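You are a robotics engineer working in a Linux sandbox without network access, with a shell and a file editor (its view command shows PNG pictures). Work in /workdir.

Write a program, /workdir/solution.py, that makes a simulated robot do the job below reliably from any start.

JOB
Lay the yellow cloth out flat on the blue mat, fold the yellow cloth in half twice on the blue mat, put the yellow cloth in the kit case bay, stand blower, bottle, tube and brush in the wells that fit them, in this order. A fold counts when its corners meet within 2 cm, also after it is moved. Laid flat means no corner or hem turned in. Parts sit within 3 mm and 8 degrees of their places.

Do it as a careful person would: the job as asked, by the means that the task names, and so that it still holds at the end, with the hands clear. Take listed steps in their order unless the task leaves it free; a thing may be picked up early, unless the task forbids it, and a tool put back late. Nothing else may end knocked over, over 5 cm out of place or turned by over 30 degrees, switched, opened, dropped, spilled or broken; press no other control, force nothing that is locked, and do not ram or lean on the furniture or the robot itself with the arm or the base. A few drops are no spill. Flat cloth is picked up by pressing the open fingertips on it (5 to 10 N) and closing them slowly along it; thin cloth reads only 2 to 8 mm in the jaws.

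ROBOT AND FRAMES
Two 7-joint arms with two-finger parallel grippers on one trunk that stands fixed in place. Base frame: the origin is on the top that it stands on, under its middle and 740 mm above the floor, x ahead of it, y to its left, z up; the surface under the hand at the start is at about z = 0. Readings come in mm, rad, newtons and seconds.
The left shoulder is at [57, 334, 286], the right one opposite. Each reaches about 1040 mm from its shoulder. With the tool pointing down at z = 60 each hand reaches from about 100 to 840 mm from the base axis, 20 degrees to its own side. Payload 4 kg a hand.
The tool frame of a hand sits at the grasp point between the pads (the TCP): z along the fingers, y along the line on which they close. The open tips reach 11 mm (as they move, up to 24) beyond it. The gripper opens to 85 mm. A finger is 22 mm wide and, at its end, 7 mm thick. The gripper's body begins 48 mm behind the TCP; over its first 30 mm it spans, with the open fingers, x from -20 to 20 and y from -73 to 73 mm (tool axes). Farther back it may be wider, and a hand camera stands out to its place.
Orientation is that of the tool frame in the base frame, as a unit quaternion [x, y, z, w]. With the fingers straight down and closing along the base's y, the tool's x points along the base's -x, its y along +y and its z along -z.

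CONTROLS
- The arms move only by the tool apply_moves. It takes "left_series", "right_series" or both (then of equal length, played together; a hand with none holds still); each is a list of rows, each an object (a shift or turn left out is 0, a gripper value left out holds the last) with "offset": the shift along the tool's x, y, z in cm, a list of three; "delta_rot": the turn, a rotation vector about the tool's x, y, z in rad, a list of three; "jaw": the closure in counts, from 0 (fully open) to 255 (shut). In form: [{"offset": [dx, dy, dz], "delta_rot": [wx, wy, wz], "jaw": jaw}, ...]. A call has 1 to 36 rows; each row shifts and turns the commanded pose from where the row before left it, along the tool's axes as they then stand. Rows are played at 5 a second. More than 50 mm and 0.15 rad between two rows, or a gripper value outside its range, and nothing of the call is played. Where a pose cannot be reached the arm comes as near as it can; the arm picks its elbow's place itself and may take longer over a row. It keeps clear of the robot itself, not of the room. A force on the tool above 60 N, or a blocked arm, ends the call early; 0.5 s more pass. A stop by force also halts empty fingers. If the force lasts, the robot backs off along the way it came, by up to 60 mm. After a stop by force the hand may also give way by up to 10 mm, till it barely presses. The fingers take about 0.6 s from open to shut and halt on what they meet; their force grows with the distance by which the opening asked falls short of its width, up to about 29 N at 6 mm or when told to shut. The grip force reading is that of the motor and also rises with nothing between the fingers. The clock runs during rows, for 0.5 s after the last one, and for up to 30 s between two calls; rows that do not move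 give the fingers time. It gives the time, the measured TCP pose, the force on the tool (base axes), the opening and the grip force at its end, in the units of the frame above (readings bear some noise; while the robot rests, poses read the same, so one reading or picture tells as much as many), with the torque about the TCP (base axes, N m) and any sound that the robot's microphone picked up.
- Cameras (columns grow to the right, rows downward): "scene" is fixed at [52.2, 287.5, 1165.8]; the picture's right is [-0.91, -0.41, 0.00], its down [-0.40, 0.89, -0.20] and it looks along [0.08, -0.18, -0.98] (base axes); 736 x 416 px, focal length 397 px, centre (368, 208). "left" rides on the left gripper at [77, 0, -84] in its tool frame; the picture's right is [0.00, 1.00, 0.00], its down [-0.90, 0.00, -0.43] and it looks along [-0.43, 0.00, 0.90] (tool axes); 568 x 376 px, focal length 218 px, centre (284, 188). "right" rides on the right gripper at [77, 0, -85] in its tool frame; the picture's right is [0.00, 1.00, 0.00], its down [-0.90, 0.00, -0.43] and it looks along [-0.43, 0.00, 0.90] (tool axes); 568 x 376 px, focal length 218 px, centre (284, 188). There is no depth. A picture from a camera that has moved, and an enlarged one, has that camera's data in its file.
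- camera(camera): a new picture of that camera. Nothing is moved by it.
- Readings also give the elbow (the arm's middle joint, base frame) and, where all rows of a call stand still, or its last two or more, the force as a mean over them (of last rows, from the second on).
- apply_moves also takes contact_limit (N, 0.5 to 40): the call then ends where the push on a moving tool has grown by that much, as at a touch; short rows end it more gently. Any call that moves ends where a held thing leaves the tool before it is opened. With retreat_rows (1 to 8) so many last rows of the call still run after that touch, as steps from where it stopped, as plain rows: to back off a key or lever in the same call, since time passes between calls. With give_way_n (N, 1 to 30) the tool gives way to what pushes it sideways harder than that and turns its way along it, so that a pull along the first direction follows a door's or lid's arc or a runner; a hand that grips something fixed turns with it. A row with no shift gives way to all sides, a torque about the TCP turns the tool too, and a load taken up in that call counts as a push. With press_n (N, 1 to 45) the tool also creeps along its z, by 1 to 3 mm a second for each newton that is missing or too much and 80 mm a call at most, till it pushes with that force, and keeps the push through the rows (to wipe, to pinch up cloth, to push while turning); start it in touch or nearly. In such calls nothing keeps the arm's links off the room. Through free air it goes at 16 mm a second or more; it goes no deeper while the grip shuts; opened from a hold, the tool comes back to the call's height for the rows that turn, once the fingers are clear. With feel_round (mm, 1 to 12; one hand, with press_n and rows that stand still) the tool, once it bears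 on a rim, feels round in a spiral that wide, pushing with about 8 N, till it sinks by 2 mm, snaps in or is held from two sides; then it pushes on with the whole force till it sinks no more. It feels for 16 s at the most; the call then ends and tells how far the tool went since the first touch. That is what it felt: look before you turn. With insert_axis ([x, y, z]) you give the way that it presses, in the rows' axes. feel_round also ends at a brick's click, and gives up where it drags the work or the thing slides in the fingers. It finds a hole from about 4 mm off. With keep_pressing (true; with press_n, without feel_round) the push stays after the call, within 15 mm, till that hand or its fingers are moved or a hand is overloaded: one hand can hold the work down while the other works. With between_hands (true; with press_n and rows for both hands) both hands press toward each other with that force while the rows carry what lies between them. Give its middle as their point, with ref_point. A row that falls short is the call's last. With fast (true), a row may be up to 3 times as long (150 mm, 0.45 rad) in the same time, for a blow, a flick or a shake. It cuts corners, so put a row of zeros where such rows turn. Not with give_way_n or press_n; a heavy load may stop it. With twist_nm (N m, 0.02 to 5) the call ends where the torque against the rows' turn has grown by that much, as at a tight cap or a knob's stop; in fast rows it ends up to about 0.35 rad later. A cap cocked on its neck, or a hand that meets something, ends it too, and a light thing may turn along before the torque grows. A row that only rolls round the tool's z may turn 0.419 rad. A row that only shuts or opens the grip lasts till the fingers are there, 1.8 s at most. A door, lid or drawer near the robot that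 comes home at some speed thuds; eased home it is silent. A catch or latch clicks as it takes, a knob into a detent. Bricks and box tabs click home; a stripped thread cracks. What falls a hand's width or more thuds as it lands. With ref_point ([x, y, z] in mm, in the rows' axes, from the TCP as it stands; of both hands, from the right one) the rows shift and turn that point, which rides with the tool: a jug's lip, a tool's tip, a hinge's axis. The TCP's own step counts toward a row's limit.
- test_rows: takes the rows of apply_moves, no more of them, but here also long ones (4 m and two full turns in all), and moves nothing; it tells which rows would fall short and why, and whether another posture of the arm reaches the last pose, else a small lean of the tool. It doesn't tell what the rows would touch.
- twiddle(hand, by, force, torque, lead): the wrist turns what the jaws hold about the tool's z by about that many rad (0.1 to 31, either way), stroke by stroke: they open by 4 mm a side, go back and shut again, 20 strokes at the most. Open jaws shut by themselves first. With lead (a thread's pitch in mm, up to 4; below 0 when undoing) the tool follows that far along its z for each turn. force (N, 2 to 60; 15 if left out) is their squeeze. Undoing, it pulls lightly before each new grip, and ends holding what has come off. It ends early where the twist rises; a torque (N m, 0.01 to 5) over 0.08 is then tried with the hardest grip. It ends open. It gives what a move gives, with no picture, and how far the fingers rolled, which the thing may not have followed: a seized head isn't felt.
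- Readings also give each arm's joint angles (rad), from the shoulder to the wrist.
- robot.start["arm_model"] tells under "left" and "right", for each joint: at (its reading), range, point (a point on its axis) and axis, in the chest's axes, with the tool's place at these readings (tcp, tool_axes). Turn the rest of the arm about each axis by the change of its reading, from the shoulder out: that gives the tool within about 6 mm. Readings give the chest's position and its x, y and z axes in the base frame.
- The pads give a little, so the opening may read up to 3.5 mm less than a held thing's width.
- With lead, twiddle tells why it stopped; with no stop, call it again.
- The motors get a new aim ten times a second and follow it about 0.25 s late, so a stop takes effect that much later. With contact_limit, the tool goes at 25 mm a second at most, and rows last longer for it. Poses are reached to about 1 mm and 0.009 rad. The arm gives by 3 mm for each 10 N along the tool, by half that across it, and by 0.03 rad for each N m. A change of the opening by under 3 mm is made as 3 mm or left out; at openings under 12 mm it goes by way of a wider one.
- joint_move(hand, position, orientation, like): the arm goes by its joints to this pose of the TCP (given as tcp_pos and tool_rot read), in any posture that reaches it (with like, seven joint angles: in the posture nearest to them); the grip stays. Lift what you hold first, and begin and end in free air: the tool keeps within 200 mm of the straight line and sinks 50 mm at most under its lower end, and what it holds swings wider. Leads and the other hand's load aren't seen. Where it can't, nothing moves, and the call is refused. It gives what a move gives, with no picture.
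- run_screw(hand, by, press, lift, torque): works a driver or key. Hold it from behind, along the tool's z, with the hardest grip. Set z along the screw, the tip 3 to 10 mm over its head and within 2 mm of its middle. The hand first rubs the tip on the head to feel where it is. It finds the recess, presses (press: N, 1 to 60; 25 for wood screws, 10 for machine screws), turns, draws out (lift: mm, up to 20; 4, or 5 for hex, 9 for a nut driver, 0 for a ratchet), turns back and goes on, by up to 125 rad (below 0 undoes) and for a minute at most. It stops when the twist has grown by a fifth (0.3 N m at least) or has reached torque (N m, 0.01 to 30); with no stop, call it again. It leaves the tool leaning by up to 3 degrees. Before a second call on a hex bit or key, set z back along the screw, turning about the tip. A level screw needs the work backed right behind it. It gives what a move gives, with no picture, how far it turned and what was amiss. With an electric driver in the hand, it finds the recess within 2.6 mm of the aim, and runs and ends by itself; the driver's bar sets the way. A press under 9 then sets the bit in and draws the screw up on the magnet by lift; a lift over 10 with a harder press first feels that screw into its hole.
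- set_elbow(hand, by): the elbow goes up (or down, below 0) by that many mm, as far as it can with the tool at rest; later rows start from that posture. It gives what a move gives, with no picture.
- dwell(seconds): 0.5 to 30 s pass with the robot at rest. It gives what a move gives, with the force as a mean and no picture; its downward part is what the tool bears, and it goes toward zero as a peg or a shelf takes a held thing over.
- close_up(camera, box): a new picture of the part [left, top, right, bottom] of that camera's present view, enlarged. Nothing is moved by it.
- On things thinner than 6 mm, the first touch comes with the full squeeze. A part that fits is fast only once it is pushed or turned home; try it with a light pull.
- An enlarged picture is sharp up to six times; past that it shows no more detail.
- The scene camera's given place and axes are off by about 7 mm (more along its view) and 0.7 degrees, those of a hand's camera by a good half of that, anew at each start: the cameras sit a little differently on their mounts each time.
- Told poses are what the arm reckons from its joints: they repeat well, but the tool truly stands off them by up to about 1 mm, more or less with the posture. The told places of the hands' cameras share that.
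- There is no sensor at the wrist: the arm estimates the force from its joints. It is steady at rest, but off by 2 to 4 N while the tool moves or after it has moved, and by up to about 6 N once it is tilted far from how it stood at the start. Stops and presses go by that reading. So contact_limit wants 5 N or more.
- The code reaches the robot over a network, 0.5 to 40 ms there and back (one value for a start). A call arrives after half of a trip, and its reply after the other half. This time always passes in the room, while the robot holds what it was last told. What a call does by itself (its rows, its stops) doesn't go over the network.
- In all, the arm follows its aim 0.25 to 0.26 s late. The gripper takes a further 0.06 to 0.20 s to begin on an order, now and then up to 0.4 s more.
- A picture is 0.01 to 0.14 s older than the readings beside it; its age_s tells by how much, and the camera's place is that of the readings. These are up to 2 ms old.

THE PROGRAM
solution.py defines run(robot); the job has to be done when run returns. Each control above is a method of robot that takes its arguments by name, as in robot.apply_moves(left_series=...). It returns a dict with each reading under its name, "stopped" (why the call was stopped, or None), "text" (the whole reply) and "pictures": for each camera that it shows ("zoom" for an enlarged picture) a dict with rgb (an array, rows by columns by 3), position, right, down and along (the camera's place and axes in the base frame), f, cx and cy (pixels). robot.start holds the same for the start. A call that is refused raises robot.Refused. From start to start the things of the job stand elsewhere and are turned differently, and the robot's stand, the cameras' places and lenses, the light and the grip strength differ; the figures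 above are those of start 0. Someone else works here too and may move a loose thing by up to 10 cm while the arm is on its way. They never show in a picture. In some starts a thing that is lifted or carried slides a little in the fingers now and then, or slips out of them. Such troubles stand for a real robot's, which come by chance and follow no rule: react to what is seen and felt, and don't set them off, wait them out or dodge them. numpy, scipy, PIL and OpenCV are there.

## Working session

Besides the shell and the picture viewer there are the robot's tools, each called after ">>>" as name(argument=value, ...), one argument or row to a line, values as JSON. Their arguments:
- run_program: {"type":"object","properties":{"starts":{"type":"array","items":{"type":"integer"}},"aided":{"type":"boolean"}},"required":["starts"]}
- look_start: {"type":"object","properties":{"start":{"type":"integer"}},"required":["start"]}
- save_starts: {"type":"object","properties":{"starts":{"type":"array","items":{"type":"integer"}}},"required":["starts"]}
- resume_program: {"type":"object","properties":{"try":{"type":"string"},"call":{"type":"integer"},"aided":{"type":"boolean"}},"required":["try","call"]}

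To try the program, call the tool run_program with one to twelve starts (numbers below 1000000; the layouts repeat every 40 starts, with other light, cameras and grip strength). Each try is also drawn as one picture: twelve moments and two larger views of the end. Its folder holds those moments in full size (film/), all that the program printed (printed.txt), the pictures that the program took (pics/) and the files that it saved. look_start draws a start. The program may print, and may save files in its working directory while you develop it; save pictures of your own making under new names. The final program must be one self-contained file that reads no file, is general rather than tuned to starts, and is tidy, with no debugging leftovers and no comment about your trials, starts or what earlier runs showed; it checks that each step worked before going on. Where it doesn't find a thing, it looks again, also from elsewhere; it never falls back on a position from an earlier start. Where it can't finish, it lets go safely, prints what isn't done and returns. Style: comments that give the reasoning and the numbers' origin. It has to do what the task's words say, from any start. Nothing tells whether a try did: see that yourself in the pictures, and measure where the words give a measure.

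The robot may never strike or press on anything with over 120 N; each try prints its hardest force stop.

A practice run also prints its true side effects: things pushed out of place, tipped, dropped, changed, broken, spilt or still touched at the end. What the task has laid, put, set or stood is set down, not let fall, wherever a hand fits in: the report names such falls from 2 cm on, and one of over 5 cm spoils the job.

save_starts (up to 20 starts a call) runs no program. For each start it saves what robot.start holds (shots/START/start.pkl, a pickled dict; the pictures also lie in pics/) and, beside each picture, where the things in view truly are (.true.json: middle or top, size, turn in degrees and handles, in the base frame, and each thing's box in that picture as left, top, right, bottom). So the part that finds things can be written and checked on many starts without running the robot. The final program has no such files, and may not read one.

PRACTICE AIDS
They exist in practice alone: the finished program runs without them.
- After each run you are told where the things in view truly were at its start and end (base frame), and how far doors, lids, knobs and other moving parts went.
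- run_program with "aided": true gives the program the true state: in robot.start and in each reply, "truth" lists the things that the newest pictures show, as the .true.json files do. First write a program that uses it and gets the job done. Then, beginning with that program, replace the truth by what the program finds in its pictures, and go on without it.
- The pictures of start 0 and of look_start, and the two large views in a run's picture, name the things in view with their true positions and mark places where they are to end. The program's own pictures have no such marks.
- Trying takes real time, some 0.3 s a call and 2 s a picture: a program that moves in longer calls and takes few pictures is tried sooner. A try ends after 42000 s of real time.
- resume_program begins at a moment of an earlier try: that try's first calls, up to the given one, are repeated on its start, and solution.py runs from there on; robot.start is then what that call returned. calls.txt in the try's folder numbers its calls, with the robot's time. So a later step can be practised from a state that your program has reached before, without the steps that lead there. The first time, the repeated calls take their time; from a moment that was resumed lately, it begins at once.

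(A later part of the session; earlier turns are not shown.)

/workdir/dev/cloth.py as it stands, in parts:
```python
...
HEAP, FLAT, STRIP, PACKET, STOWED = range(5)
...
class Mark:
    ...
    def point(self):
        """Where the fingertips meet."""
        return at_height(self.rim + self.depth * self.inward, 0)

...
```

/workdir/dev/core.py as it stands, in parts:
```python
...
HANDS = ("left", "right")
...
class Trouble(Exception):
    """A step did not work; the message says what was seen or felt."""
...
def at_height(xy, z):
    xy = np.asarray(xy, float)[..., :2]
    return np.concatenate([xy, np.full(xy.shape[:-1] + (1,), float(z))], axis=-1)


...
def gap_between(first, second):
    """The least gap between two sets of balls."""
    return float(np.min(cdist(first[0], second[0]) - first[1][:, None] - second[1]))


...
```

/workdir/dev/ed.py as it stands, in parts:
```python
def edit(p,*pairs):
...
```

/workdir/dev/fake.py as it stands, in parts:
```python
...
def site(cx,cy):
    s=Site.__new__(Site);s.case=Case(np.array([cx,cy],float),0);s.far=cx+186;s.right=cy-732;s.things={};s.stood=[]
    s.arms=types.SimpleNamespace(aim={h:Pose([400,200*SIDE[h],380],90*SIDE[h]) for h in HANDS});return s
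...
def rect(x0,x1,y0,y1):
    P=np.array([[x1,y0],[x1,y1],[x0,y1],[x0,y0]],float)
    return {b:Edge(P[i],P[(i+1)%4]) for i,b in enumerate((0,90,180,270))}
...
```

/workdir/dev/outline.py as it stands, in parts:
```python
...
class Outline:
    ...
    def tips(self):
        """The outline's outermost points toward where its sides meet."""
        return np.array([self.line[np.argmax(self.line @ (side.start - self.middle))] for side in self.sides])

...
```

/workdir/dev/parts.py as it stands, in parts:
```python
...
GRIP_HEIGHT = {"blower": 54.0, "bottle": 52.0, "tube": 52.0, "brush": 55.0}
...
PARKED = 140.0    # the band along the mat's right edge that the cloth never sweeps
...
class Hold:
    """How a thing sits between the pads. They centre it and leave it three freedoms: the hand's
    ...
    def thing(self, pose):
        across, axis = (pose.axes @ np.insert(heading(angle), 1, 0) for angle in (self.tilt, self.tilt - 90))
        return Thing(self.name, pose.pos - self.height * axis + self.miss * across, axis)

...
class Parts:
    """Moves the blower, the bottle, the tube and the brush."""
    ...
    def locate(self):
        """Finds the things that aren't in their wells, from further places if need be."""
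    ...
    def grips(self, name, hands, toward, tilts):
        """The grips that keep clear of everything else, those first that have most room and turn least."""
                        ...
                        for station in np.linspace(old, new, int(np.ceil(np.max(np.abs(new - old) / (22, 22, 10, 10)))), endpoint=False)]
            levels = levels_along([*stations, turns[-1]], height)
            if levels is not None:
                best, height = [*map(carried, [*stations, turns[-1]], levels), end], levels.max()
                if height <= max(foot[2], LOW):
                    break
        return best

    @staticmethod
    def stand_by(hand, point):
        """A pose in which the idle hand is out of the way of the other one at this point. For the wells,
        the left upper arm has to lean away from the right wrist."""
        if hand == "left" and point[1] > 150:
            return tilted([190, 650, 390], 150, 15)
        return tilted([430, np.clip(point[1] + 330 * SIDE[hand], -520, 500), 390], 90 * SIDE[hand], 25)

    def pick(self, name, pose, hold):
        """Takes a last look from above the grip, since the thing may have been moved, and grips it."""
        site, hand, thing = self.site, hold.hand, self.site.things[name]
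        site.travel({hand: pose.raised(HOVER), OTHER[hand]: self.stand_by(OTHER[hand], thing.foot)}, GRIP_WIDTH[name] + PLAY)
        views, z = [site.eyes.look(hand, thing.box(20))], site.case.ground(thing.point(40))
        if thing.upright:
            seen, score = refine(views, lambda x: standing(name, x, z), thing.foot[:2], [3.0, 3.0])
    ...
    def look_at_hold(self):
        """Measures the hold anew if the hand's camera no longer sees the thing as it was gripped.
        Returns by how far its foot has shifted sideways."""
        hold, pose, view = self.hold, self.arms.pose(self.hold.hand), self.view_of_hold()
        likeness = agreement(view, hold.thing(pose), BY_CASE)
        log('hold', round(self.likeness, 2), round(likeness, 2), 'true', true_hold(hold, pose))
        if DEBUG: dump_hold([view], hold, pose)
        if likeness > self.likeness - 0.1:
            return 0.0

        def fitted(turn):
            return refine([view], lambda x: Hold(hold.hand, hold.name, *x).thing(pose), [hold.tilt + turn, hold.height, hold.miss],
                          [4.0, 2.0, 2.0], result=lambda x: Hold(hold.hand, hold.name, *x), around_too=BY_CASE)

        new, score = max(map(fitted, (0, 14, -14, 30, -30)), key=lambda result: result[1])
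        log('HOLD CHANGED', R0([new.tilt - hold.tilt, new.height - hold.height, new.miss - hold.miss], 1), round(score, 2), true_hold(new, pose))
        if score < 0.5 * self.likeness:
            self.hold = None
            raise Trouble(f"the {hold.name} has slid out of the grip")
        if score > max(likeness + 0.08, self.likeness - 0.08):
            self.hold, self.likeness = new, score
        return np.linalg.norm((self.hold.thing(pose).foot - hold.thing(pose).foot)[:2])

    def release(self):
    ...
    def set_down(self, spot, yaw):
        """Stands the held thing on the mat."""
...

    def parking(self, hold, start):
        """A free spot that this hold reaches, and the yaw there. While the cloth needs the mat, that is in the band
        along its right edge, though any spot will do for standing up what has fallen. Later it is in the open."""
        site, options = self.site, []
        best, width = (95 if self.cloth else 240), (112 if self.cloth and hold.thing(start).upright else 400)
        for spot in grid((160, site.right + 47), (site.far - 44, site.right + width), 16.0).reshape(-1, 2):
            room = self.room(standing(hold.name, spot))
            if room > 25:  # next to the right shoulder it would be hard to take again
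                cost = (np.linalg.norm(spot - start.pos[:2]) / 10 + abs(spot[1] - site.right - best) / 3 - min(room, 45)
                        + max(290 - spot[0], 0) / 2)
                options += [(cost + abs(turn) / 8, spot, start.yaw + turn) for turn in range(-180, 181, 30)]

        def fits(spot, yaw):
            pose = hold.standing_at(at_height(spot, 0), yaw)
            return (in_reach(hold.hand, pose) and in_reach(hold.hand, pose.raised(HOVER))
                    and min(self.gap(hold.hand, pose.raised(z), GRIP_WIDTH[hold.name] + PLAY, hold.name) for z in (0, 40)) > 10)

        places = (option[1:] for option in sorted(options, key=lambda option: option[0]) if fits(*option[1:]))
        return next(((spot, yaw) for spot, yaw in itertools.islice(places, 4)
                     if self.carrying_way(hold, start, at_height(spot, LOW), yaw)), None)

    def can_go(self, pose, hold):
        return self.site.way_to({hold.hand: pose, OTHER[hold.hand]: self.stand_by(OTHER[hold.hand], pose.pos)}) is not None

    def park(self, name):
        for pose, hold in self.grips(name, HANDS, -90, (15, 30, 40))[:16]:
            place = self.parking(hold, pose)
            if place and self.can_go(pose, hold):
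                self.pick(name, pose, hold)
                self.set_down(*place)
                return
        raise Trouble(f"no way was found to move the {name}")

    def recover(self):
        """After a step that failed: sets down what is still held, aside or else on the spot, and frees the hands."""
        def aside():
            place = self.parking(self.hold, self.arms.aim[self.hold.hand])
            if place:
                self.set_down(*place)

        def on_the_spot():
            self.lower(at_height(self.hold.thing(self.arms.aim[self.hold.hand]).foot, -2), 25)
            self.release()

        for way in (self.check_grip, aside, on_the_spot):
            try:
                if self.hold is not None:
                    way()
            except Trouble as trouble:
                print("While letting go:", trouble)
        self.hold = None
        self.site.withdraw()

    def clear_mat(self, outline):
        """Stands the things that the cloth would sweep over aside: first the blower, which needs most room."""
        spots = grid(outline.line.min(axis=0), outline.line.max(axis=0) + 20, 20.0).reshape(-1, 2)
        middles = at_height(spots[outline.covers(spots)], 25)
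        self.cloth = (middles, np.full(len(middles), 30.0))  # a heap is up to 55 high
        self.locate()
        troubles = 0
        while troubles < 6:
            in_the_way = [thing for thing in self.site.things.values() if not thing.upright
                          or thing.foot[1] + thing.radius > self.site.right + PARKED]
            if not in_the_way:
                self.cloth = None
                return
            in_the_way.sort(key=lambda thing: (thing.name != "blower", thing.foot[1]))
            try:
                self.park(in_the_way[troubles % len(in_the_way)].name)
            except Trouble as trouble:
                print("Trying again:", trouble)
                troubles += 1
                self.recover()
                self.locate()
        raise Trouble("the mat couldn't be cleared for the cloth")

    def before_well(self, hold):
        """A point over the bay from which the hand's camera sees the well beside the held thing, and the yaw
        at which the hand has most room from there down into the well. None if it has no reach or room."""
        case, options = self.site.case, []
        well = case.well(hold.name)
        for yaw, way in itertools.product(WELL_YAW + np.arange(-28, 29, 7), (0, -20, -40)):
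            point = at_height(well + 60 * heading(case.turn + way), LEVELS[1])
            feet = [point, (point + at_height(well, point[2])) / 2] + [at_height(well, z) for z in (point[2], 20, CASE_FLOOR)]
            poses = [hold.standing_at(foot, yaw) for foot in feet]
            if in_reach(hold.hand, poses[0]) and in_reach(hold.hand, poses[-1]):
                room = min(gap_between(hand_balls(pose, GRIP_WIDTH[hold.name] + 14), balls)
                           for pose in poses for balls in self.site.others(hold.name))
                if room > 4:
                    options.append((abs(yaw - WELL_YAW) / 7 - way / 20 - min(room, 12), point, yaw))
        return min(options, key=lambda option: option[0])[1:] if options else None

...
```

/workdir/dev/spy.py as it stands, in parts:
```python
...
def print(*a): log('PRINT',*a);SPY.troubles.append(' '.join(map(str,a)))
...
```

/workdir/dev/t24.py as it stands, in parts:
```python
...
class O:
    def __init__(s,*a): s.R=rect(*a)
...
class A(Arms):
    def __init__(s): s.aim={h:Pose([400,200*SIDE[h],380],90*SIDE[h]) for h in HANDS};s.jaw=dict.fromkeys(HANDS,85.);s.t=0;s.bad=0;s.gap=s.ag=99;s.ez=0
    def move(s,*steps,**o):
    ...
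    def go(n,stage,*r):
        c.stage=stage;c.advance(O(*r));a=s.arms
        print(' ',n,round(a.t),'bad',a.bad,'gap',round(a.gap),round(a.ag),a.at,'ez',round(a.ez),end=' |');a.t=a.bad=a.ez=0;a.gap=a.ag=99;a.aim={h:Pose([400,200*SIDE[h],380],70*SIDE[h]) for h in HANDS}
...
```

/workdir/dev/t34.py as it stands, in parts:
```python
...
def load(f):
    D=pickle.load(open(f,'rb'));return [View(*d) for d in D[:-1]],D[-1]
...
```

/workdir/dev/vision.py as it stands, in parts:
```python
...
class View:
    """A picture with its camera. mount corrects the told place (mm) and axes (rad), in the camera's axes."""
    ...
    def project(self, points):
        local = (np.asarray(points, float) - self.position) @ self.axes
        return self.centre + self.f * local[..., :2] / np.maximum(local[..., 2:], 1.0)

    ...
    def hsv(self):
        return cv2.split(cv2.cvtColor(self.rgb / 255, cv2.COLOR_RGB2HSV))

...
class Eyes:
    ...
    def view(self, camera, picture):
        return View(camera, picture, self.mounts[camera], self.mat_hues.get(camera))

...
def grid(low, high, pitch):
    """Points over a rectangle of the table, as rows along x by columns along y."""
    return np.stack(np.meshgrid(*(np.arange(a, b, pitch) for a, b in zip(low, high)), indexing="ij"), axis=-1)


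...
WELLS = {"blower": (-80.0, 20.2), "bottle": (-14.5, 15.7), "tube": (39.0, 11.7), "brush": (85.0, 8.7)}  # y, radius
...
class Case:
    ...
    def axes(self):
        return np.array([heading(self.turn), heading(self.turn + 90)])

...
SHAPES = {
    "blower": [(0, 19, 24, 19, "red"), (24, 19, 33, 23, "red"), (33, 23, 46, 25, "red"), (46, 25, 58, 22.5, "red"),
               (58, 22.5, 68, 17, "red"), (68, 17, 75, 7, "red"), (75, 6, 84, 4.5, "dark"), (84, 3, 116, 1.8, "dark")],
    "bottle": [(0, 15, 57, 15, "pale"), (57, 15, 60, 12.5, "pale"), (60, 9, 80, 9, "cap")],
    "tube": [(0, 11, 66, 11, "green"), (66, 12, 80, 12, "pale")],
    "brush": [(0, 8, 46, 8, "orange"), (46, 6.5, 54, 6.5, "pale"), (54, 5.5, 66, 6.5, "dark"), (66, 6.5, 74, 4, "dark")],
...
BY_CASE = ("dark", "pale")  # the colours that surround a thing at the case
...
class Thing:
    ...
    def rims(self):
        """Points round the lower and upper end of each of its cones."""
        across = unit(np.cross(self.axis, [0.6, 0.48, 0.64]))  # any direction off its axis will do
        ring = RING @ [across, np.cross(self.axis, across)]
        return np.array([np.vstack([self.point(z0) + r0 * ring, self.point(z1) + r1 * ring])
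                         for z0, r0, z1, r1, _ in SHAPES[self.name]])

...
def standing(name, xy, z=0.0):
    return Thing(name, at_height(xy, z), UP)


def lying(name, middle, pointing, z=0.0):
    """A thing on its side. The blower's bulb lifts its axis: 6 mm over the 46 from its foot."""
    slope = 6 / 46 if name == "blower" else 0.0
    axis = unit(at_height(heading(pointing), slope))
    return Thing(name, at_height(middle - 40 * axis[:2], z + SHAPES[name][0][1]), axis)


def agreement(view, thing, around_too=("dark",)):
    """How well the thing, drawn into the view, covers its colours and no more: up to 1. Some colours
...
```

```bash
cd /workdir/dev; cat > t42.py <<'E'
from fake import *
import pickle,sys
from multiprocessing import Pool
D=pickle.load(open('state/holds.pkl','rb'))
def drawing(view,thing):
    cones,outlines=SHAPES[thing.name],view.project(thing.rims)-.5
    eye=(view.position-thing.foot)@thing.axis
    drawn=np.zeros(view.size[::-1],np.uint8)
    for i in sorted(range(len(cones)),key=lambda i:-abs((cones[i][0]+cones[i][2])/2-eye)):
        cv2.fillConvexPoly(drawn,cv2.convexHull(np.round(outlines[i]*16).astype(np.int32)),1+i,shift=4)
    return drawn
SHADE=float(sys.argv[1]);PEN=float(sys.argv[2])
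def costs(view,thing):
    C=view.colours;old=drawing(view,thing)>0;names=[c[4] for c in SHAPES[thing.name]]
    def mask(c): return C[c]|C['pale'] if c=='green' else C[c]|C['red'] if c=='orange' else C[c]
    tell={'blower':'red','bottle':'cap','tube':'green','brush':'orange'}[thing.name]
    m=C[tell].astype(np.uint8);m=cv2.morphologyEx(m,cv2.MORPH_OPEN,np.ones((3,3),np.uint8))
    n,lab=cv2.connectedComponents(m);own=np.isin(lab,np.unique(lab[old]))&(m>0)
    L=[own*1.]+[np.where(mask(c),0,np.where(C['dark'],SHADE,1.)) for c in names]
    return np.array(L,np.float32)/old.sum()
def err(view,L,thing): return float(np.take_along_axis(L,drawing(view,thing)[None].astype(int),0).sum())
def climb(f,x,steps,rounds=4):
    x=np.array(x,float);b=f(x)
    for h in range(rounds):
        mv=np.vstack([np.diag(steps),-np.diag(steps)])/2**h
        for _ in range(8):
            s=[f(x+m) for m in mv]
            if min(s)>=b: break
            x,b=x+mv[np.argmin(s)],min(s)
    return x,b
def mk(f,hue):
    p=load(f);p['rgb']=cv2.resize(p['rgb'],None,fx=.5,fy=.5,interpolation=cv2.INTER_AREA)
    for k in('f','cx','cy'): p[k]=p[k]/2
    v=View('right',p,np.zeros(6),hue)
    T=np.array([[0,1,0],[-.902,0,-.431],[-.431,0,.902]]).T
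    return v,v.axes@T.T
def one(d):
    w=View('r',load(sorted(glob.glob(f"/workdir/runs/{d['run']}/pics/00[56]_{d['hand']}.png")+[f"/workdir/runs/{d['run']}/pics/000_{d['hand']}.png"])[-1]),np.zeros(6));hue=float(np.median(w.hsv[0][w.blue]))
    h0=np.array([d['tilt'],42 if d['lying'] else GRIP_HEIGHT[d['name']],0]);out=[]
    def th(v,ax,cam,h): return Hold('right',d['name'],*h).thing(types.SimpleNamespace(axes=ax,pos=v.position-ax@cam))
    v,ax=mk(d['A'],hue);c0=np.array([77,0,-84.5])
    _,_s=0,0
    cam,_=climb(lambda c:-agreement(v,th(v,ax,c,h0),BY_CASE)+.002*np.sum((c-c0)**2),c0,[2,2,2])
    v,ax=mk(d['B'],hue);L=costs(v,th(v,ax,cam,h0));e0=err(v,L,th(v,ax,cam,h0))
    f=lambda h:err(v,L,th(v,ax,cam,h))+PEN*np.linalg.norm((h-h0)*(1,.7,1.5))
    h,e=min((climb(f,h0+[t,0,0],[4,2,2]) for t in(0,14,-14,30,-30)),key=lambda r:r[1])
    t0,t1=th(v,ax,cam,h0),th(v,ax,cam,h)
    return e0,e,h-h0,t0.point(t0.height/2)-t1.point(t0.height/2),cam-c0
with Pool(12) as p: R=p.map(one,D)
for d,(e0,e,dh,mv,cam) in sorted(zip(D,R),key=lambda r:r[1][1]-r[1][0]):
    if e0-e>.035 or np.linalg.norm(d['err'])>3 or e0>.3: print(d['run'],d['n'],d['name'],int(d['tilt']),f'{e0:.2f} {e:.2f}',dh.round(1),mv.round(1),'true',d['line'].split('err')[1])
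print({k:np.percentile([r[0] for d,r in zip(D,R) if d['name']==k],[50,90,100]).round(2).tolist() for k in WELLS})
E
nproc; time python3 t42.py .3 .003
```

```text
2
059_start80 81 bottle 15 0.74 0.12 [-10.5  17.8  10.5] [15.1 -4.  15.4] true [17.1,-4.4,15.8]tilt14
056_start19 624 bottle 40 0.79 0.21 [-1.5 -0.5 -5.2] [-4.9 -0.  -0.4] true [-1.5,-0.1,0.3]
047_start2 557 bottle 14 0.38 0.09 [ 7. 14.  0.] [-0.8  1.3 14.1] true [1.2,-1.9,-2.6]tilt5
059_start40 152 brush 68 0.74 0.47 [-24.   12.   -1.8] [ 0.5  5.3 11.2] true [0.8,-0.1,-0.9]
047_start2 554 bottle 14 0.36 0.09 [ 9.  14.8 -0.2] [-2.2  3.8 14.4] true [-1.6,2.3,13.1]tilt1
059_start16 104 brush 68 0.44 0.19 [-17.    8.5   3.2] [-1.3  7.   6.9] true [-0.3,-0.5,-0.2]
047_start10 721 bottle 14 0.28 0.07 [ 5.   9.5 -1.2] [-1.3  2.3  9.5] true [1.8,-3.3,-7.2]tilt1
047_start10 718 bottle 14 0.26 0.05 [ 3.5 10.2 -1.5] [-1.5  2.5 10.1] true [-0.2,0.4,2.9]tilt4
059_start40 122 brush 68 0.37 0.20 [-15.5   9.    0. ] [0.  3.7 8.5] true [0.1,-1.1,0.0]
047_start4 581 blower 30 0.33 0.17 [ 6.  15.5 -2.5] [-1.8  3.2 15.2] true [-0.2,0.2,4.1]tilt4
056_start15 433 tube 14 0.20 0.06 [-0.5 12.  -3.5] [-1.6  2.9 12. ] true [1.4,-0.5,1.1]
056_start24 55 blower 30 0.23 0.10 [ 0.  13.2  0. ] [-0.  -0.  13.2] true [0.9,-1.0,0.8]
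056_start13 81 bottle 15 0.16 0.04 [2.  3.8 0.5] [0.  0.1 3.8] true [-0.3,-0.1,5.6]tilt1
057_start15 55 blower 30 0.18 0.07 [ 0. 11. -1.] [ 0.5 -0.8 11. ] true [0.3,1.8,0.7]
059_start15 55 blower 30 0.17 0.06 [ 0.  12.2 -1. ] [ 0.5 -0.9 12.2] true [-0.5,1.2,1.6]
057_start15 80 tube 15 0.18 0.07 [-0.5 12.  -4.5] [-0.   4.3 12. ] true [0.6,-2.0,0.0]
057_start26 54 blower 30 0.22 0.11 [ 1.  10.5  0. ] [-0.   0.1 10.5] true [0.2,-1.2,0.5]tilt1
059_start100 55 blower 30 0.18 0.07 [ 0.  11.8 -1.8] [-0.9  1.5 11.7] true [-0.2,-0.8,0.8]
056_start24 67 bottle 15 0.16 0.06 [ 2.   8.5 -2.2] [-0.   3.   8.4] true [0.4,-1.3,0.2]
056_start19 694 tube 68 0.29 0.19 [-8. 10.  4.] [-2.5  5.1  9.3] true [-0.2,-1.2,9.6]tilt7
047_start4 612 blower 30 0.17 0.07 [ 1.5 10.8 -2.5] [-1.4  2.3 10.7] true [-0.1,-0.9,-0.6]
056_start15 55 blower 30 0.17 0.07 [ 0.  11.2 -1. ] [ 0.5 -0.8 11.2] true [-0.6,0.8,0.3]
047_start3 83 bottle 15 0.15 0.06 [ 1.5  8.  -2.5] [-0.   3.   7.9] true [-0.6,1.3,4.7]
058_start26 55 blower 30 0.20 0.11 [ 0.  10.5 -0.2] [-0.2  0.2 10.5] true [1.2,-1.5,0.4]tilt1
056_start15 375 blower 30 0.18 0.09 [0.  9.5 0. ] [-0.   0.   9.5] true [1.3,-0.4,0.2]
059_start15 80 tube 15 0.17 0.09 [-0.5 10.  -3.5] [ 0.   3.3 10. ] true [-0.1,-1.4,-0.5]tilt1
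056_start15 80 tube 15 0.16 0.08 [-0.5  8.8 -3.5] [-0.   3.3  8.8] true [-0.1,-1.7,-1.4]tilt1
059_start15 68 brush 30 0.15 0.07 [ 7.  -1.8  0. ] [-1.7 -1.  -1.9] true [0.6,0.4,0.1]
057_start15 68 brush 30 0.15 0.07 [ 7.  -2.8  0. ] [-1.6 -1.  -2.9] true [0.2,1.4,-0.5]tilt1
056_start20 291 bottle 15 0.18 0.10 [11.   8.5 -2.5] [-5.5  3.2  7.6] true [-0.2,-0.1,-0.1]
047_start1 69 bottle 30 0.14 0.07 [ 2.   0.5 -2. ] [-2.1 -1.2  0.4] true [-1.0,-1.7,0.3]
047_start10 517 blower 30 0.16 0.09 [ 0.5  8.5 -1.5] [-1.5  0.4  8.5] true [0.6,-0.2,0.1]
047_start10 669 blower 30 0.19 0.12 [-0.5  9.8 -2. ] [-0.9  1.7  9.8] true [-1.3,2.6,2.7]tilt12
058_start19 55 blower 30 0.16 0.08 [ 0.5  8.8 -1.2] [-0.   1.2  8.7] true [-0.5,-0.5,0.5]
057_start2 55 blower 30 0.15 0.08 [ 0.   8.  -1.8] [0.  1.8 8. ] true [0.3,-1.2,0.1]
056_start19 54 blower 30 0.15 0.08 [ 0.   8.5 -1. ] [0.  1.  8.5] true [-0.3,-1.4,0.2]tilt1
047_start6 525 blower 30 0.18 0.11 [1.  8.5 1. ] [ 0.5 -0.8  8.5] true [-0.2,-1.5,1.2]tilt1
047_start2 587 bottle 14 0.16 0.10 [ 4.5 10.2 -2. ] [-1.9  3.2 10. ] true [-0.1,0.3,3.7]tilt4
056_start24 79 brush 15 0.16 0.10 [ 2.5  2.8 -0.5] [-1.   1.   2.7] true [1.3,-0.8,-0.4]
047_start1 438 blower 30 0.18 0.12 [4.  3.5 1. ] [ 0.5 -0.9  3.6] true [1.7,-1.5,3.5]tilt5
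047_start4 537 blower 30 0.13 0.07 [ 0.   7.8 -2.5] [-1.3  2.2  7.7] true [-0.3,-1.1,0.2]
056_start19 664 tube 14 0.18 0.11 [-1.  10.  -4.8] [-2.2  3.8 10.1] true [0.3,-0.7,0.5]
047_start4 489 blower 30 0.17 0.11 [0.  7.8 0.2] [ 0.3 -0.1  7.7] true [-0.5,0.3,-0.2]
056_start18 53 bottle 15 0.15 0.09 [ 3.   7.5 -1.8] [ 2.4 -1.4  7.4] true [-0.6,0.3,0.4]
056_start19 727 tube 14 0.14 0.08 [-0.5  7.2 -3.2] [-1.5  2.6  7.3] true [-0.0,-0.6,0.4]
047_start2 55 blower 30 0.15 0.10 [ 0.   7.2 -2. ] [-0.   2.   7.2] true [-0.2,-0.3,0.8]
058_start61 54 blower 30 0.14 0.08 [ 1.5  6.2 -1. ] [-0.2  1.   6.2] true [-0.3,0.8,2.1]tilt2
047_start6 70 bottle 15 0.11 0.05 [ 3.5  5.  -2. ] [-0.8  2.9  4.8] true [-0.0,-0.9,0.5]
047_start10 587 blower 30 0.10 0.05 [ 0.   6.2 -0.5] [-0.3  0.4  6.2] true [0.1,-0.1,0.8]
047_start4 55 tube 15 0.16 0.10 [ 0.   5.8 -5. ] [-1.3  4.8  5.8] true [-0.5,1.1,-0.7]
056_start15 411 bottle 14 0.12 0.06 [ 1.   8.  -2.2] [-1.3  2.3  8. ] true [1.8,-1.2,0.7]
056_start19 606 blower 30 0.16 0.10 [1.  5.5 0. ] [-0.  -0.   5.5] true [1.0,-1.1,-0.0]tilt1
056_start22 68 bottle 15 0.10 0.05 [ 2.   6.  -2.5] [-2.7  1.6  5.9] true [1.6,-0.3,-0.4]
047_start4 67 bottle 15 0.12 0.07 [ 3.5  4.5 -4. ] [-4.3  2.5  4.2] true [0.1,-0.1,0.4]
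047_start7 67 brush 30 0.15 0.10 [3.  0.2 0. ] [ 0.  -1.   0.2] true [1.1,1.3,-0.5]
056_start19 667 tube 14 0.14 0.09 [ 0.   6.  -2.8] [ 0.1 -0.1  6.6] true [5.0,-10.4,-23.5]tilt26
047_start7 472 blower 30 0.18 0.14 [ 1.   8.5 -1. ] [-1.  -0.3  8.5] true [2.9,1.1,1.0]
059_start66 131 blower 30 0.12 0.07 [ 1.   6.  -0.5] [-0.5 -0.1  6. ] true [0.6,-0.2,0.5]
056_start15 68 brush 30 0.13 0.09 [ 6.5  0.8 -0.5] [-2.3 -1.3  0.6] true [-0.5,0.5,0.2]tilt1
058_start16 55 blower 30 0.10 0.06 [ 1.   6.2 -0.5] [-0.   0.6  6.2] true [0.7,-0.9,1.1]
047_start10 769 tube 14 0.16 0.11 [ 6.   4.5 -3.2] [-2.5  4.3  4.1] true [0.0,-1.1,-0.7]tilt1
047_start9 58 blower 30 0.09 0.05 [-0.5  5.2 -0.8] [-0.5 -0.5  5.3] true [0.3,0.9,0.9]
059_start16 55 blower 30 0.11 0.07 [1.  4.5 0.2] [-0.  -0.2  4.5] true [0.3,-0.9,0.9]
047_start4 79 brush 15 0.14 0.10 [ 2.  4. -2.] [0.  2.8 3.9] true [-0.1,0.9,-0.4]
047_start10 749 bottle 14 0.09 0.04 [ 2.   4.5 -2. ] [-1.3  2.2  4.4] true [0.5,-1.2,-0.6]
056_start19 67 tube 15 0.13 0.09 [ 0.  6. -2.] [-1.4  1.4  6. ] true [-0.9,0.5,0.0]tilt1
056_start15 393 bottle 30 0.14 0.10 [ 3.5  1.8 -2. ] [-2.4 -1.4  1.6] true [0.2,-0.1,0.6]
047_start5 67 bottle 15 0.08 0.04 [ 0.5  5.2 -2. ] [-1.1  1.9  5.2] true [-1.1,1.4,-0.8]
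047_start2 532 blower 30 0.13 0.09 [ 0.   6.8 -1. ] [-0.5  0.8  6.8] true [0.0,0.1,0.3]
056_start19 642 bottle 14 0.13 0.09 [ 2.5  6.5 -2.5] [-1.6  2.8  6.4] true [0.0,-1.5,1.0]
058_start18 54 bottle 15 0.12 0.08 [ 4.   4.2 -1.5] [ 2.3 -1.3  4.1] true [-0.3,0.3,-0.7]
047_start10 68 bottle 15 0.11 0.07 [ 1.5  4.  -2. ] [-0.   2.4  3.9] true [0.1,-0.4,-0.3]
047_start8 58 blower 30 0.15 0.11 [4. 3. 0.] [ 0.  -0.1  3. ] true [-0.5,-0.3,0.5]tilt1
058_start19 68 tube 15 0.11 0.07 [-0.5  7.5 -3. ] [-2.   2.   7.5] true [0.3,-0.3,0.3]
056_start16 55 blower 30 0.09 0.06 [ 0.5  4.8 -0.5] [-0.   0.5  4.7] true [0.6,-2.1,-0.1]
059_start17 80 brush 15 0.33 0.32 [ 2.   0.5 -0.5] [0.  1.1 0.5] true [-0.1,0.4,0.3]
{'blower': [0.1, 0.18, 0.33], 'bottle': [0.08, 0.23, 0.79], 'tube': [0.09, 0.16, 0.29], 'brush': [0.12, 0.15, 0.74]}
real	0m42.564s
user	1m20.446s
sys	0m1.741s
```

```bash
cd /workdir; sed -n 1,40p runs/059_start16/log.txt | cut -c1-330; grep -h "locate\|test:" runs/059_start40/log.txt | tail -3 | cut -c1-330; cat dev/t30.py
```

```text
#0 0s unwind left 59
#15 12s unwind right 70
#34 32s look o00
#46 34s locate {'blower': ('[406,-77,0]', True, 0.93, 'err[0.6,-0.9,0.0]'), 'bottle': ('[303,-305,0]', True, 0.68, 'err[0.8,-0.9,0.0]'), 'tube': ('[463,-178,0]', True, 0.88, 'err[0.7,-1.2,0.0]'), 'brush': ('[226,-181,0]', True, 0.8, 'err[0.1,-0.6,0.0]')}
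#50 38s pick blower right -90 30 [-0.4,0.2,0.0] 0.94 err[0.2,-0.7,0.0]
#52 42s grip 44.8 7.9
#55 48s hold 0.83 0.82 true err[0.3,-0.9,0.9]
#58 53s stands blower [0.1,-0.2] 0.93 err[0.1,-0.6,0.0]
#62 56s pick brush right -30 15 [0.4,-0.4,0.0] 0.64 err[0.4,-1.0,0.0]
#64 60s grip 15.9 27.1
#66 63s    ! ['stopped in row 8 (right hand): the held thing left the tool; the commanded pose is now the measured one']
#66 63s PRINT Trying again: a move ended early: stopped in row 8 (right hand): the held thing left the tool; the commanded pose is now the measured one
#66 63s PRINT While letting go: the brush isn't in the hand
#69 67s unwind right 64
#82 73s locate {'blower': ('[401,-278,0]', True, 0.94, 'err[0.7,-1.0,0.0]'), 'bottle': ('[303,-305,0]', True, 0.7, 'err[0.8,-1.1,0.0]'), 'tube': ('[462,-178,0]', True, 0.9, 'err[0.3,-1.3,0.0]'), 'brush': ('[233,-186,8]', False, 0.75, 'err[-2.5,-3.4,0.0]tilt90')}
#86 77s pick tube right -90 15 [-0.2,0.0,0.0] 0.88 err[0.1,-1.3,0.0]
#88 81s grip 22.4 24.1
#91 85s hold 0.77 0.83 true err[0.2,-0.5,-0.4]
#94 90s stands tube [0.5,-0.6] 0.86 err[0.5,-1.0,0.0]
#98 94s pick brush right -140 68 [3.0,2.4,0.0] 0.9 err[0.5,-0.9,0.0]tilt90
#100 99s grip 15.9 25.4
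#104 111s hold 0.73 0.55 true err[-0.3,-0.5,-0.2]
#104 111s HOLD CHANGED [-31.8,16.0,0.2] 0.75 err[1.1,-8.6,-2.3]
#108 118s stands brush [-2.0,0.0] 0.08 err[0.0,15.6,29.0]tilt90
#108 118s PRINT Trying again: the brush doesn't stand where it was set down
#111 121s unwind right 85
#124 132s locate {'blower': ('[401,-278,0]', True, 0.94, 'err[0.6,-0.8,0.0]'), 'bottle': ('[302,-305,0]', True, 0.71, 'err[0.4,-1.0,0.0]'), 'tube': ('[480,-278,0]', True, 0.87, 'err[0.3,-1.2,0.0]'), 'brush': ('[380,-177,8]', False, 0.88, 'err[0.8,-1.1,0.0]tilt90')}
#124 132s PRINT Trying again: no way was found to move the brush
#138 137s locate {'blower': ('[401,-277,0]', True, 0.94, 'err[0.5,-0.4,0.0]'), 'bottle': ('[302,-305,0]', True, 0.7, 'err[0.2,-0.8,0.0]'), 'tube': ('[480,-278,0]', True, 0.86, 'err[0.5,-0.9,0.0]'), 'brush': ('[379,-177,8]', False, 0.88, 'err[-0.1,-1.0,0.0]tilt90')}
#138 137s PRINT Trying again: no way was found to move the brush
#152 142s locate {'blower': ('[401,-278,0]', True, 0.94, 'err[0.8,-0.7,0.0]'), 'bottle': ('[303,-305,0]', True, 0.71, 'err[0.6,-1.1,0.0]'), 'tube': ('[480,-278,0]', True, 0.86, 'err[0.4,-0.9,0.0]'), 'brush': ('[379,-177,8]', False, 0.88, 'err[-0.1,-0.9,0.0]tilt90')}
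#152 142s PRINT Trying again: no way was found to move the brush
#166 146s locate {'blower': ('[401,-277,0]', True, 0.94, 'err[0.8,-0.4,0.0]'), 'bottle': ('[302,-305,0]', True, 0.7, 'err[0.5,-1.2,0.0]'), 'tube': ('[480,-278,0]', True, 0.87, 'err[0.4,-0.9,0.0]'), 'brush': ('[379,-177,8]', False, 0.88, 'err[-0.1,-0.9,0.0]tilt90')}
#166 146s PRINT Trying again: no way was found to move the brush
#180 151s locate {'blower': ('[401,-278,0]', True, 0.94, 'err[0.7,-0.6,0.0]'), 'bottle': ('[302,-305,0]', True, 0.7, 'err[0.2,-0.9,0.0]'), 'tube': ('[481,-278,0]', True, 0.87, 'err[0.5,-0.8,0.0]'), 'brush': ('[379,-177,8]', False, 0.87, 'err[-0.1,-1.0,0.0]tilt90')}
#180 151s Traceback (most recent call last):
  File "solution.py", line 2464, in run
    try: f(r);end='ok'
  File "solution.py", line 2509, in run
    p.clear_mat(c.look())
#186 208s locate {'blower': ('[400,-278,0]', True, 0.93, 'err[1.2,-0.3,0.0]'), 'bottle': ('[481,-260,0]', True, 0.74, 'err[0.7,0.6,0.0]'), 'tube': ('[304,-277,0]', True, 0.92, 'err[0.1,0.1,0.0]'), 'brush': ('[370,-171,8]', False, 0.9, 'err[0.7,0.4,0.0]tilt90')}
#200 213s locate {'blower': ('[400,-278,0]', True, 0.92, 'err[1.1,0.1,0.0]'), 'bottle': ('[480,-261,0]', True, 0.74, 'err[0.4,0.4,0.0]'), 'tube': ('[304,-277,0]', True, 0.92, 'err[-0.0,0.3,0.0]'), 'brush': ('[370,-171,8]', False, 0.89, 'err[0.6,0.6,0.0]tilt90')}
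#214 218s locate {'blower': ('[399,-278,0]', True, 0.92, 'err[0.5,-0.1,0.0]'), 'bottle': ('[481,-260,0]', True, 0.74, 'err[0.6,0.8,0.0]'), 'tube': ('[304,-277,0]', True, 0.92, 'err[0.1,0.4,0.0]'), 'brush': ('[370,-171,8]', False, 0.89, 'err[0.7,0.6,0.0]tilt90')}
# dry run of Parts.stand with stubbed eyes/arms
from fake import *
import fake
exec(open('/workdir/dev/t24.py').read().split('for cx,cy')[0].split('from fake import *')[1])
import json
from off import load
pic=load('/workdir/runs/047_start0/pics/599_zoom.png');V=View('right',pic,np.zeros(6))
SITE=s=site(345,360);s.arms=A();s.arms.readings={'left_finger_force':1,'left_ft_force':[0,0,0],'right_finger_force':1,'right_ft_force':[0,0,0]};s.eyes=types.SimpleNamespace(look=lambda *a:V);p=Parts(s)
s.things={n:standing(n,np.array([300+60*i,s.right+90.])) for i,n in enumerate(WELLS)}
G=Parts.stand.__globals__
G.update(refine=lambda v,make,x,*a,**k:((k.get('result') or make)(np.array(x,float)),.9),measure_well=lambda v,g,r:g,agreement=lambda *a:.9,miss=lambda *a:'',true_hold=lambda *a:'',true_well=lambda *a:'',SITE=s)
for n in WELLS:
    s.arms.width=lambda h:GRIP_WIDTH[n]
    try: p.stand(n)
    except Trouble as t: print('T',t)
    print(n,s.stood,round(s.arms.t),s.arms.bad)
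print(p.seen_in_well('brush'));p.park('brush') if 0 else 0
s.stood=[];s.things['brush']=lying('brush',s.case.place((60,0)),30,9);p.park('brush');print(s.things['brush'].foot)
```

```bash
cd /workdir/dev; cat > t43.py <<'E'
from fake import *
import time
s=site(345,360);p=Parts(s);rng=np.random.default_rng(0)
def cloth(c):
    sp=grid(c-90,c+90,20.).reshape(-1,2);return (at_height(sp,25),np.full(len(sp),30.))
for name in ('brush','bottle','blower'):
  row=''
  for xy in((379,-177),(350,-215),(440,-230),(350,-330),(250,-200),(200,-100),(300,100),(490,0)):
    for a in range(0,360,45):
        oth=[n for n in WELLS if n!=name]
        s.things={n:standing(n,q) for n,q in zip(oth,((401,-278),(302,-305),(480,-278)))}
        t=lying(name,np.array(xy,float),a)
        if min(gap_between(t.balls,o.balls) for o in s.things.values())<0: row+=' ';continue
        s.things[name]=t;p.cloth=cloth(np.array([380,60.])) if xy[1]<-150 else None
        g=p.grips(name,HANDS,-90,(15,30,40))
        row+='G' if not g else '.' if any(p.parking(h,q) for q,h in g[:16]) else 'P'
    row+='|'
  print(name,row,flush=True)
E
time python3 t43.py
```

```text
brush ......GG|G....GGG|G..GGGGG|GGGGGG.G|........|........|........|........|
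bottle ......G.|G....GGG|G .GGGGG|GGGGGG.G|........|........|........|........|
blower ......G.|G....G. |GG.GG G |  GGGGGG|........|........|........|........|
real	0m40.885s
user	0m40.242s
sys	0m0.080s
```

```bash
cd /workdir/dev; cat ed.py; python3 - <<'E'
from ed import edit
edit('parts.py',
("""        if likeness > self.likeness - 0.1:
            return 0.0
""","""        if likeness > 0.65 * self.likeness:  # the fingers' shade alone takes up to a quarter
            return 0.0
"""),
("""        if score > max(likeness + 0.08, self.likeness - 0.08):
            self.hold, self.likeness = new, score
        return np.linalg.norm((self.hold.thing(pose).foot - hold.thing(pose).foot)[:2])
""","""        self.hold, self.likeness = new, score
        return np.linalg.norm((new.thing(pose).foot - hold.thing(pose).foot)[:2])
"""),
("""            if room > 25:  # next to the right shoulder it would be hard to take again
""","""            if room > 25 and not any(self.blocks(spot, thing) for thing in site.things.values() if thing.name != hold.name):
                # Next to the right shoulder it would be hard to take again.
"""),
("""    def parking(self, hold, start):
""","""    @staticmethod
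    def blocks(spot, thing):
        \"\"\"Whether something at this spot is in the way of the hand that leans over a fallen thing's top.\"\"\"
        return not thing.upright and np.linalg.norm(spot[:2] - thing.point(100)[:2]) < 110

    def parking(self, hold, start):
"""),
(("    def park(self, name):","    def recover(self):"),'''    def park(self, name):
        """Stands a thing aside or, if the hands can't get at it, one that blocks it."""
        things = self.site.things
        blocking = [other for other in things if other != name and other not in self.site.stood and self.blocks(things[other].foot, things[name])]
        for each in [name] + blocking:
            for pose, hold in self.grips(each, HANDS, -90, (15, 30, 40))[:16]:
                place = self.parking(hold, pose)
                if place and self.can_go(pose, hold):
                    self.pick(each, pose, hold)
                    self.set_down(*place)
                    return
        raise Trouble(f"no way was found to move the {name}")

'''),
(("        troubles = 0\n        while troubles < 6:","    def before_well(self, hold):"),'''        troubles = 0
        for _ in range(12):
            in_the_way = [thing for thing in self.site.things.values() if thing.rims[..., 1].max() > self.site.right + PARKED]
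            if not in_the_way or troubles > 5:
                break
            in_the_way.sort(key=lambda thing: (thing.name != "blower", thing.foot[1]))
            try:
                self.park(in_the_way[troubles % len(in_the_way)].name)
            except Trouble as trouble:
                print("Trying again:", trouble)
                troubles += 1
                self.recover()
                self.locate()
        self.cloth = None

'''))
E
git diff --stat 2>/dev/null; sed -n '/def park(self/,/def before_well/p' parts.py
cat > t43.py <<'E'
from fake import *
s=site(345,360);p=Parts(s)
def cloth(c):
    sp=grid(c-90,c+90,20.).reshape(-1,2);return (at_height(sp,25),np.full(len(sp),30.))
p.can_go=lambda *a:True
def pick(n,q,h): p.cur=n
def down(spot,yaw): s.things[p.cur]=standing(p.cur,spot)
p.pick,p.set_down=pick,down
for name in ('brush','blower'):
  row=''
  for xy in((379,-177),(350,-215),(440,-230),(350,-330)):
    for a in range(0,360,45):
        oth=[n for n in WELLS if n!=name]
        s.things={n:standing(n,q) for n,q in zip(oth,((401,-278),(302,-305),(480,-278)))}
        t=lying(name,np.array(xy,float),a)
        if min(gap_between(t.balls,o.balls) for o in s.things.values())<0: row+=' ';continue
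        s.things[name]=t;p.cloth=cloth(np.array([380,60.]));k=0
        try:
            while not s.things[name].upright and k<5: p.park(name);k+=1
            row+=str(k)
        except Trouble: row+='X'
    row+='|'
  print(name,row,flush=True)
E
time python3 t43.py
```

```text
def edit(p,*pairs):
    p='/workdir/dev/'+p+'.py';s=open(p).read()
    for a,b in pairs:
        if isinstance(a,tuple):
            i=s.index(a[0]);j=s.index(a[1],i) if a[1] else len(s);s=s[:i]+b+s[j:]
        else:
            assert a in s,(p,a);s=s.replace(a,b)
    open(p,'w').write(s)
    def park(self, name):
        for pose, hold in self.grips(name, HANDS, -90, (15, 30, 40))[:16]:
            place = self.parking(hold, pose)
            if place and self.can_go(pose, hold):
                self.pick(name, pose, hold)
                self.set_down(*place)
                return
        raise Trouble(f"no way was found to move the {name}")

    def recover(self):
        """After a step that failed: sets down what is still held, aside or else on the spot, and frees the hands."""
        def aside():
            place = self.parking(self.hold, self.arms.aim[self.hold.hand])
            if place:
                self.set_down(*place)

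        def on_the_spot():
            self.lower(at_height(self.hold.thing(self.arms.aim[self.hold.hand]).foot, -2), 25)
            self.release()

        for way in (self.check_grip, aside, on_the_spot):
            try:
                if self.hold is not None:
                    way()
            except Trouble as trouble:
                print("While letting go:", trouble)
        self.hold = None
        self.site.withdraw()

    def clear_mat(self, outline):
        """Stands the things that the cloth would sweep over aside: first the blower, which needs most room."""
        spots = grid(outline.line.min(axis=0), outline.line.max(axis=0) + 20, 20.0).reshape(-1, 2)
        middles = at_height(spots[outline.covers(spots)], 25)
        self.cloth = (middles, np.full(len(middles), 30.0))  # a heap is up to 55 high
        self.locate()
        troubles = 0
        while troubles < 6:
            in_the_way = [thing for thing in self.site.things.values() if not thing.upright
                          or thing.foot[1] + thing.radius > self.site.right + PARKED]
            if not in_the_way:
                self.cloth = None
                return
            in_the_way.sort(key=lambda thing: (thing.name != "blower", thing.foot[1]))
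            try:
                self.park(in_the_way[troubles % len(in_the_way)].name)
            except Trouble as trouble:
                print("Trying again:", trouble)
                troubles += 1
                self.recover()
                self.locate()
        raise Trouble("the mat couldn't be cleared for the cloth")

    def before_well(self, hold):
brush 111111XX|X1111XXX|X11XXXXX|XXXXXX1X|
blower 111111X1|X1111X1 |XX1XX X |  XXXXXX|Traceback (most recent call last):
  File "<stdin>", line 2, in <module>
  File "/workdir/dev/ed.py", line 2, in edit
    p='/workdir/dev/'+p+'.py';s=open(p).read()
                                ~~~~^^^
FileNotFoundError: [Errno 2] No such file or directory: '/workdir/dev/parts.py.py'

real	0m11.085s
user	0m10.990s
sys	0m0.121s
```

```bash
cd /workdir/dev; python3 - <<'E'
from ed import edit
edit('parts',
("""        if likeness > self.likeness - 0.1:
            return 0.0
""","""        if likeness > 0.65 * self.likeness:  # the fingers' shade alone takes up to a quarter
            return 0.0
"""),
("""        if score > max(likeness + 0.08, self.likeness - 0.08):
            self.hold, self.likeness = new, score
        return np.linalg.norm((self.hold.thing(pose).foot - hold.thing(pose).foot)[:2])
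""","""        self.hold, self.likeness = new, score
        return np.linalg.norm((new.thing(pose).foot - hold.thing(pose).foot)[:2])
"""),
("""            if room > 25:  # next to the right shoulder it would be hard to take again
""","""            if room > 25 and not any(self.blocks(spot, thing) for thing in site.things.values() if thing.name != hold.name):
                # Next to the right shoulder it would be hard to take again.
"""),
("""    def parking(self, hold, start):
""","""    @staticmethod
    def blocks(spot, thing):
        \"\"\"Whether something at this spot is in the way of the hand that leans over a fallen thing's top.\"\"\"
        return not thing.upright and np.linalg.norm(spot[:2] - thing.point(100)[:2]) < 110

    def parking(self, hold, start):
"""),
(("    def park(self, name):","    def recover(self):"),'''    def park(self, name):
        """Stands a thing aside or, if the hands can't get at it, one that blocks it."""
        things = self.site.things
        blocking = [other for other in things if other != name and other not in self.site.stood and self.blocks(things[other].foot, things[name])]
        for each in [name] + blocking:
            for pose, hold in self.grips(each, HANDS, -90, (15, 30, 40))[:16]:
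                place = self.parking(hold, pose)
                if place and self.can_go(pose, hold):
                    self.pick(each, pose, hold)
                    self.set_down(*place)
                    return
        raise Trouble(f"no way was found to move the {name}")

'''),
(("        troubles = 0\n        while troubles < 6:","    def before_well(self, hold):"),'''        troubles = 0
        for _ in range(12):
            in_the_way = [thing for thing in self.site.things.values() if thing.rims[..., 1].max() > self.site.right + PARKED]
            if not in_the_way or troubles > 5:
                break
            in_the_way.sort(key=lambda thing: (thing.name != "blower", thing.foot[1]))
            try:
                self.park(in_the_way[troubles % len(in_the_way)].name)
            except Trouble as trouble:
                print("Trying again:", trouble)
                troubles += 1
                self.recover()
                self.locate()
        self.cloth = None

'''))
E
time python3 t43.py
```

```text
brush 11111122|21111222|211224X3|23332X12|
blower 11111121|2111131 |32122 3 |  3X2X22|
real	0m35.526s
user	0m35.369s
sys	0m0.047s
```

```bash
cd /workdir/dev; python3 - <<'E'
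from ed import edit
edit('t24',("    def __init__(s,*a): s.R=rect(*a)\n","    def __init__(s,*a): s.R=rect(*a);s.tips=np.array([e.start for e in s.R.values()]);s.middle=s.tips.mean(0)\n"),
("    go('F1',FLAT","    go('sm',FLAT,m[0]-150,m[0]+150,m[1]-150,m[1]+150);go('sm',FLAT,m[0]-155,m[0]+155,m[1]-150,m[1]+150);go('sm',FLAT,m[0]-149,m[0]+149,m[1]-158,m[1]+158)\n    go('F1',FLAT"))
edit('fold',("300 if c.stage==0 else 520","380 if c.stage==0 else 620"))
E
time python3 t24.py 0; python3 t30.py
```

```text
   BAD ['right'] [ 229. -184.   24.] -135 [4. 4.] [ 41.  31.   0. 143.   2.  11.   2.]
blower ['blower'] 44 0
bottle ['blower', 'bottle'] 78 0
tube ['blower', 'bottle', 'tube'] 112 0
   BAD ['right'] [233. 399. 160.] -60 [  7. -12.] [ 72.  65.   0.  25. -10.  80.  48.]
brush ['blower', 'bottle', 'tube', 'brush'] 147 6
True
[ 448. -133.    0.]Traceback (most recent call last):
  File "/workdir/dev/t24.py", line 32, in <module>
    go('sm',FLAT,m[0]-150,m[0]+150,m[1]-150,m[1]+150);go('sm',FLAT,m[0]-155,m[0]+155,m[1]-150,m[1]+150);go('sm',FLAT,m[0]-149,m[0]+149,m[1]-158,m[1]+158)
    ~~^^^^^^^^^^^^^^^^^^^^^^^^^^^^^^^^^^^^^^^^^^^^^^^
  File "/workdir/dev/t24.py", line 31, in go
    print(' ',n,round(a.t),'bad',a.bad,'gap',round(a.gap),round(a.ag),a.at,'ez',round(a.ez),end=' |');a.t=a.bad=a.ez=0;a.gap=a.ag=99;a.aim={h:Pose([400,200*SIDE[h],380],70*SIDE[h]) for h in HANDS}
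                                                                      ^^^^
AttributeError: 'A' object has no attribute 'at'. Did you mean: 'ag'?

real	0m0.905s
user	0m1.005s
sys	0m0.064s
```

```bash
cd /workdir/dev; sed -i 's/s.t=0;s.bad=0;/s.t=0;s.at=None;s.bad=0;/' t24.py; python3 t24.py 0; cd ..; ./mk core vision survey outline hang cloth parts spy lib3 fold; wc -l solution.py
```

```text
   BAD ['right'] [ 229. -184.   24.] -135 [4. 4.] [ 41.  31.   0. 143.   2.  11.   2.]
  sm 15 bad 7 gap 38 99 None ez 0 |  sm 14 bad 0 gap 30 59 [ 225. -179.   95.] ez 0 |  sm 14 bad 0 gap 32 11 [ 486. -190.  190.] ez 0 |  F1 17 bad 0 gap 22 38 [260. -58. 215.] ez 8 |  T2 33 bad 0 gap 29 46 [497. -66.  49.] ez 4 |  stow 35 bad 0 gap 13 47 [541. -67.  73.] ez 4 |
   BAD ['left'] [223. 180.  24.] 135 [ 4. -4.] [ 43.  31.   0. 143.   1.  10.   1.]
  sm 15 bad 4 gap 38 99 None ez 0 |  sm 14 bad 0 gap 30 59 [225. -83.  93.] ez 0 |  sm 14 bad 0 gap 32 12 [230. 180. 190.] ez 0 |  F1 17 bad 0 gap 53 34 [260. -30. 215.] ez 8 |  T2 33 bad 0 gap 29 46 [497. -66.  49.] ez 4 |   BAD ['right'] [445. 290.  42.] -270 [ 10. -11.] [  52.   74.    0.   28.  -16.   76. -138.]
  stow 36 bad 1 gap 13 32 [280. 293. 219.] ez 8 |
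  sm 15 bad 0 gap 38 84 [ 271. -183.  190.] ez 0 |   BAD ['right'] [ 175. -187.   26.] -90 [ 0. 15.] [ 63.  33.   0. 143.  22.  18.   6.]
  sm 13 bad 3 gap 24 31 [ 175. -177.   95.] ez 0 |  sm 14 bad 0 gap 29 24 [ 436. -190.  190.] ez 0 |  F1 17 bad 0 gap 15 53 [210. -58. 215.] ez 0 |  T2 33 bad 0 gap 29 46 [447. -66.  49.] ez 0 |  stow 35 bad 0 gap 13 47 [491. -67.  73.] ez 0 |
   BAD ['left'] [179. 174.  25.] 135 [ 7. -7.] [ 51.  32.   0. 143.  -4.  15.  -2.]
  sm 15 bad 6 gap 38 99 None ez 0 |  sm 13 bad 0 gap 24 31 [175. -83.  93.] ez 0 |  sm 14 bad 0 gap 32 22 [202. 142. 209.] ez 0 |  F1 18 bad 0 gap 23 49 [210. -30. 215.] ez 0 |  T2 33 bad 0 gap 29 46 [447. -66.  49.] ez 0 |  stow 36 bad 0 gap 13 25 [230. 293. 219.] ez 4 |
2541 solution.py
```

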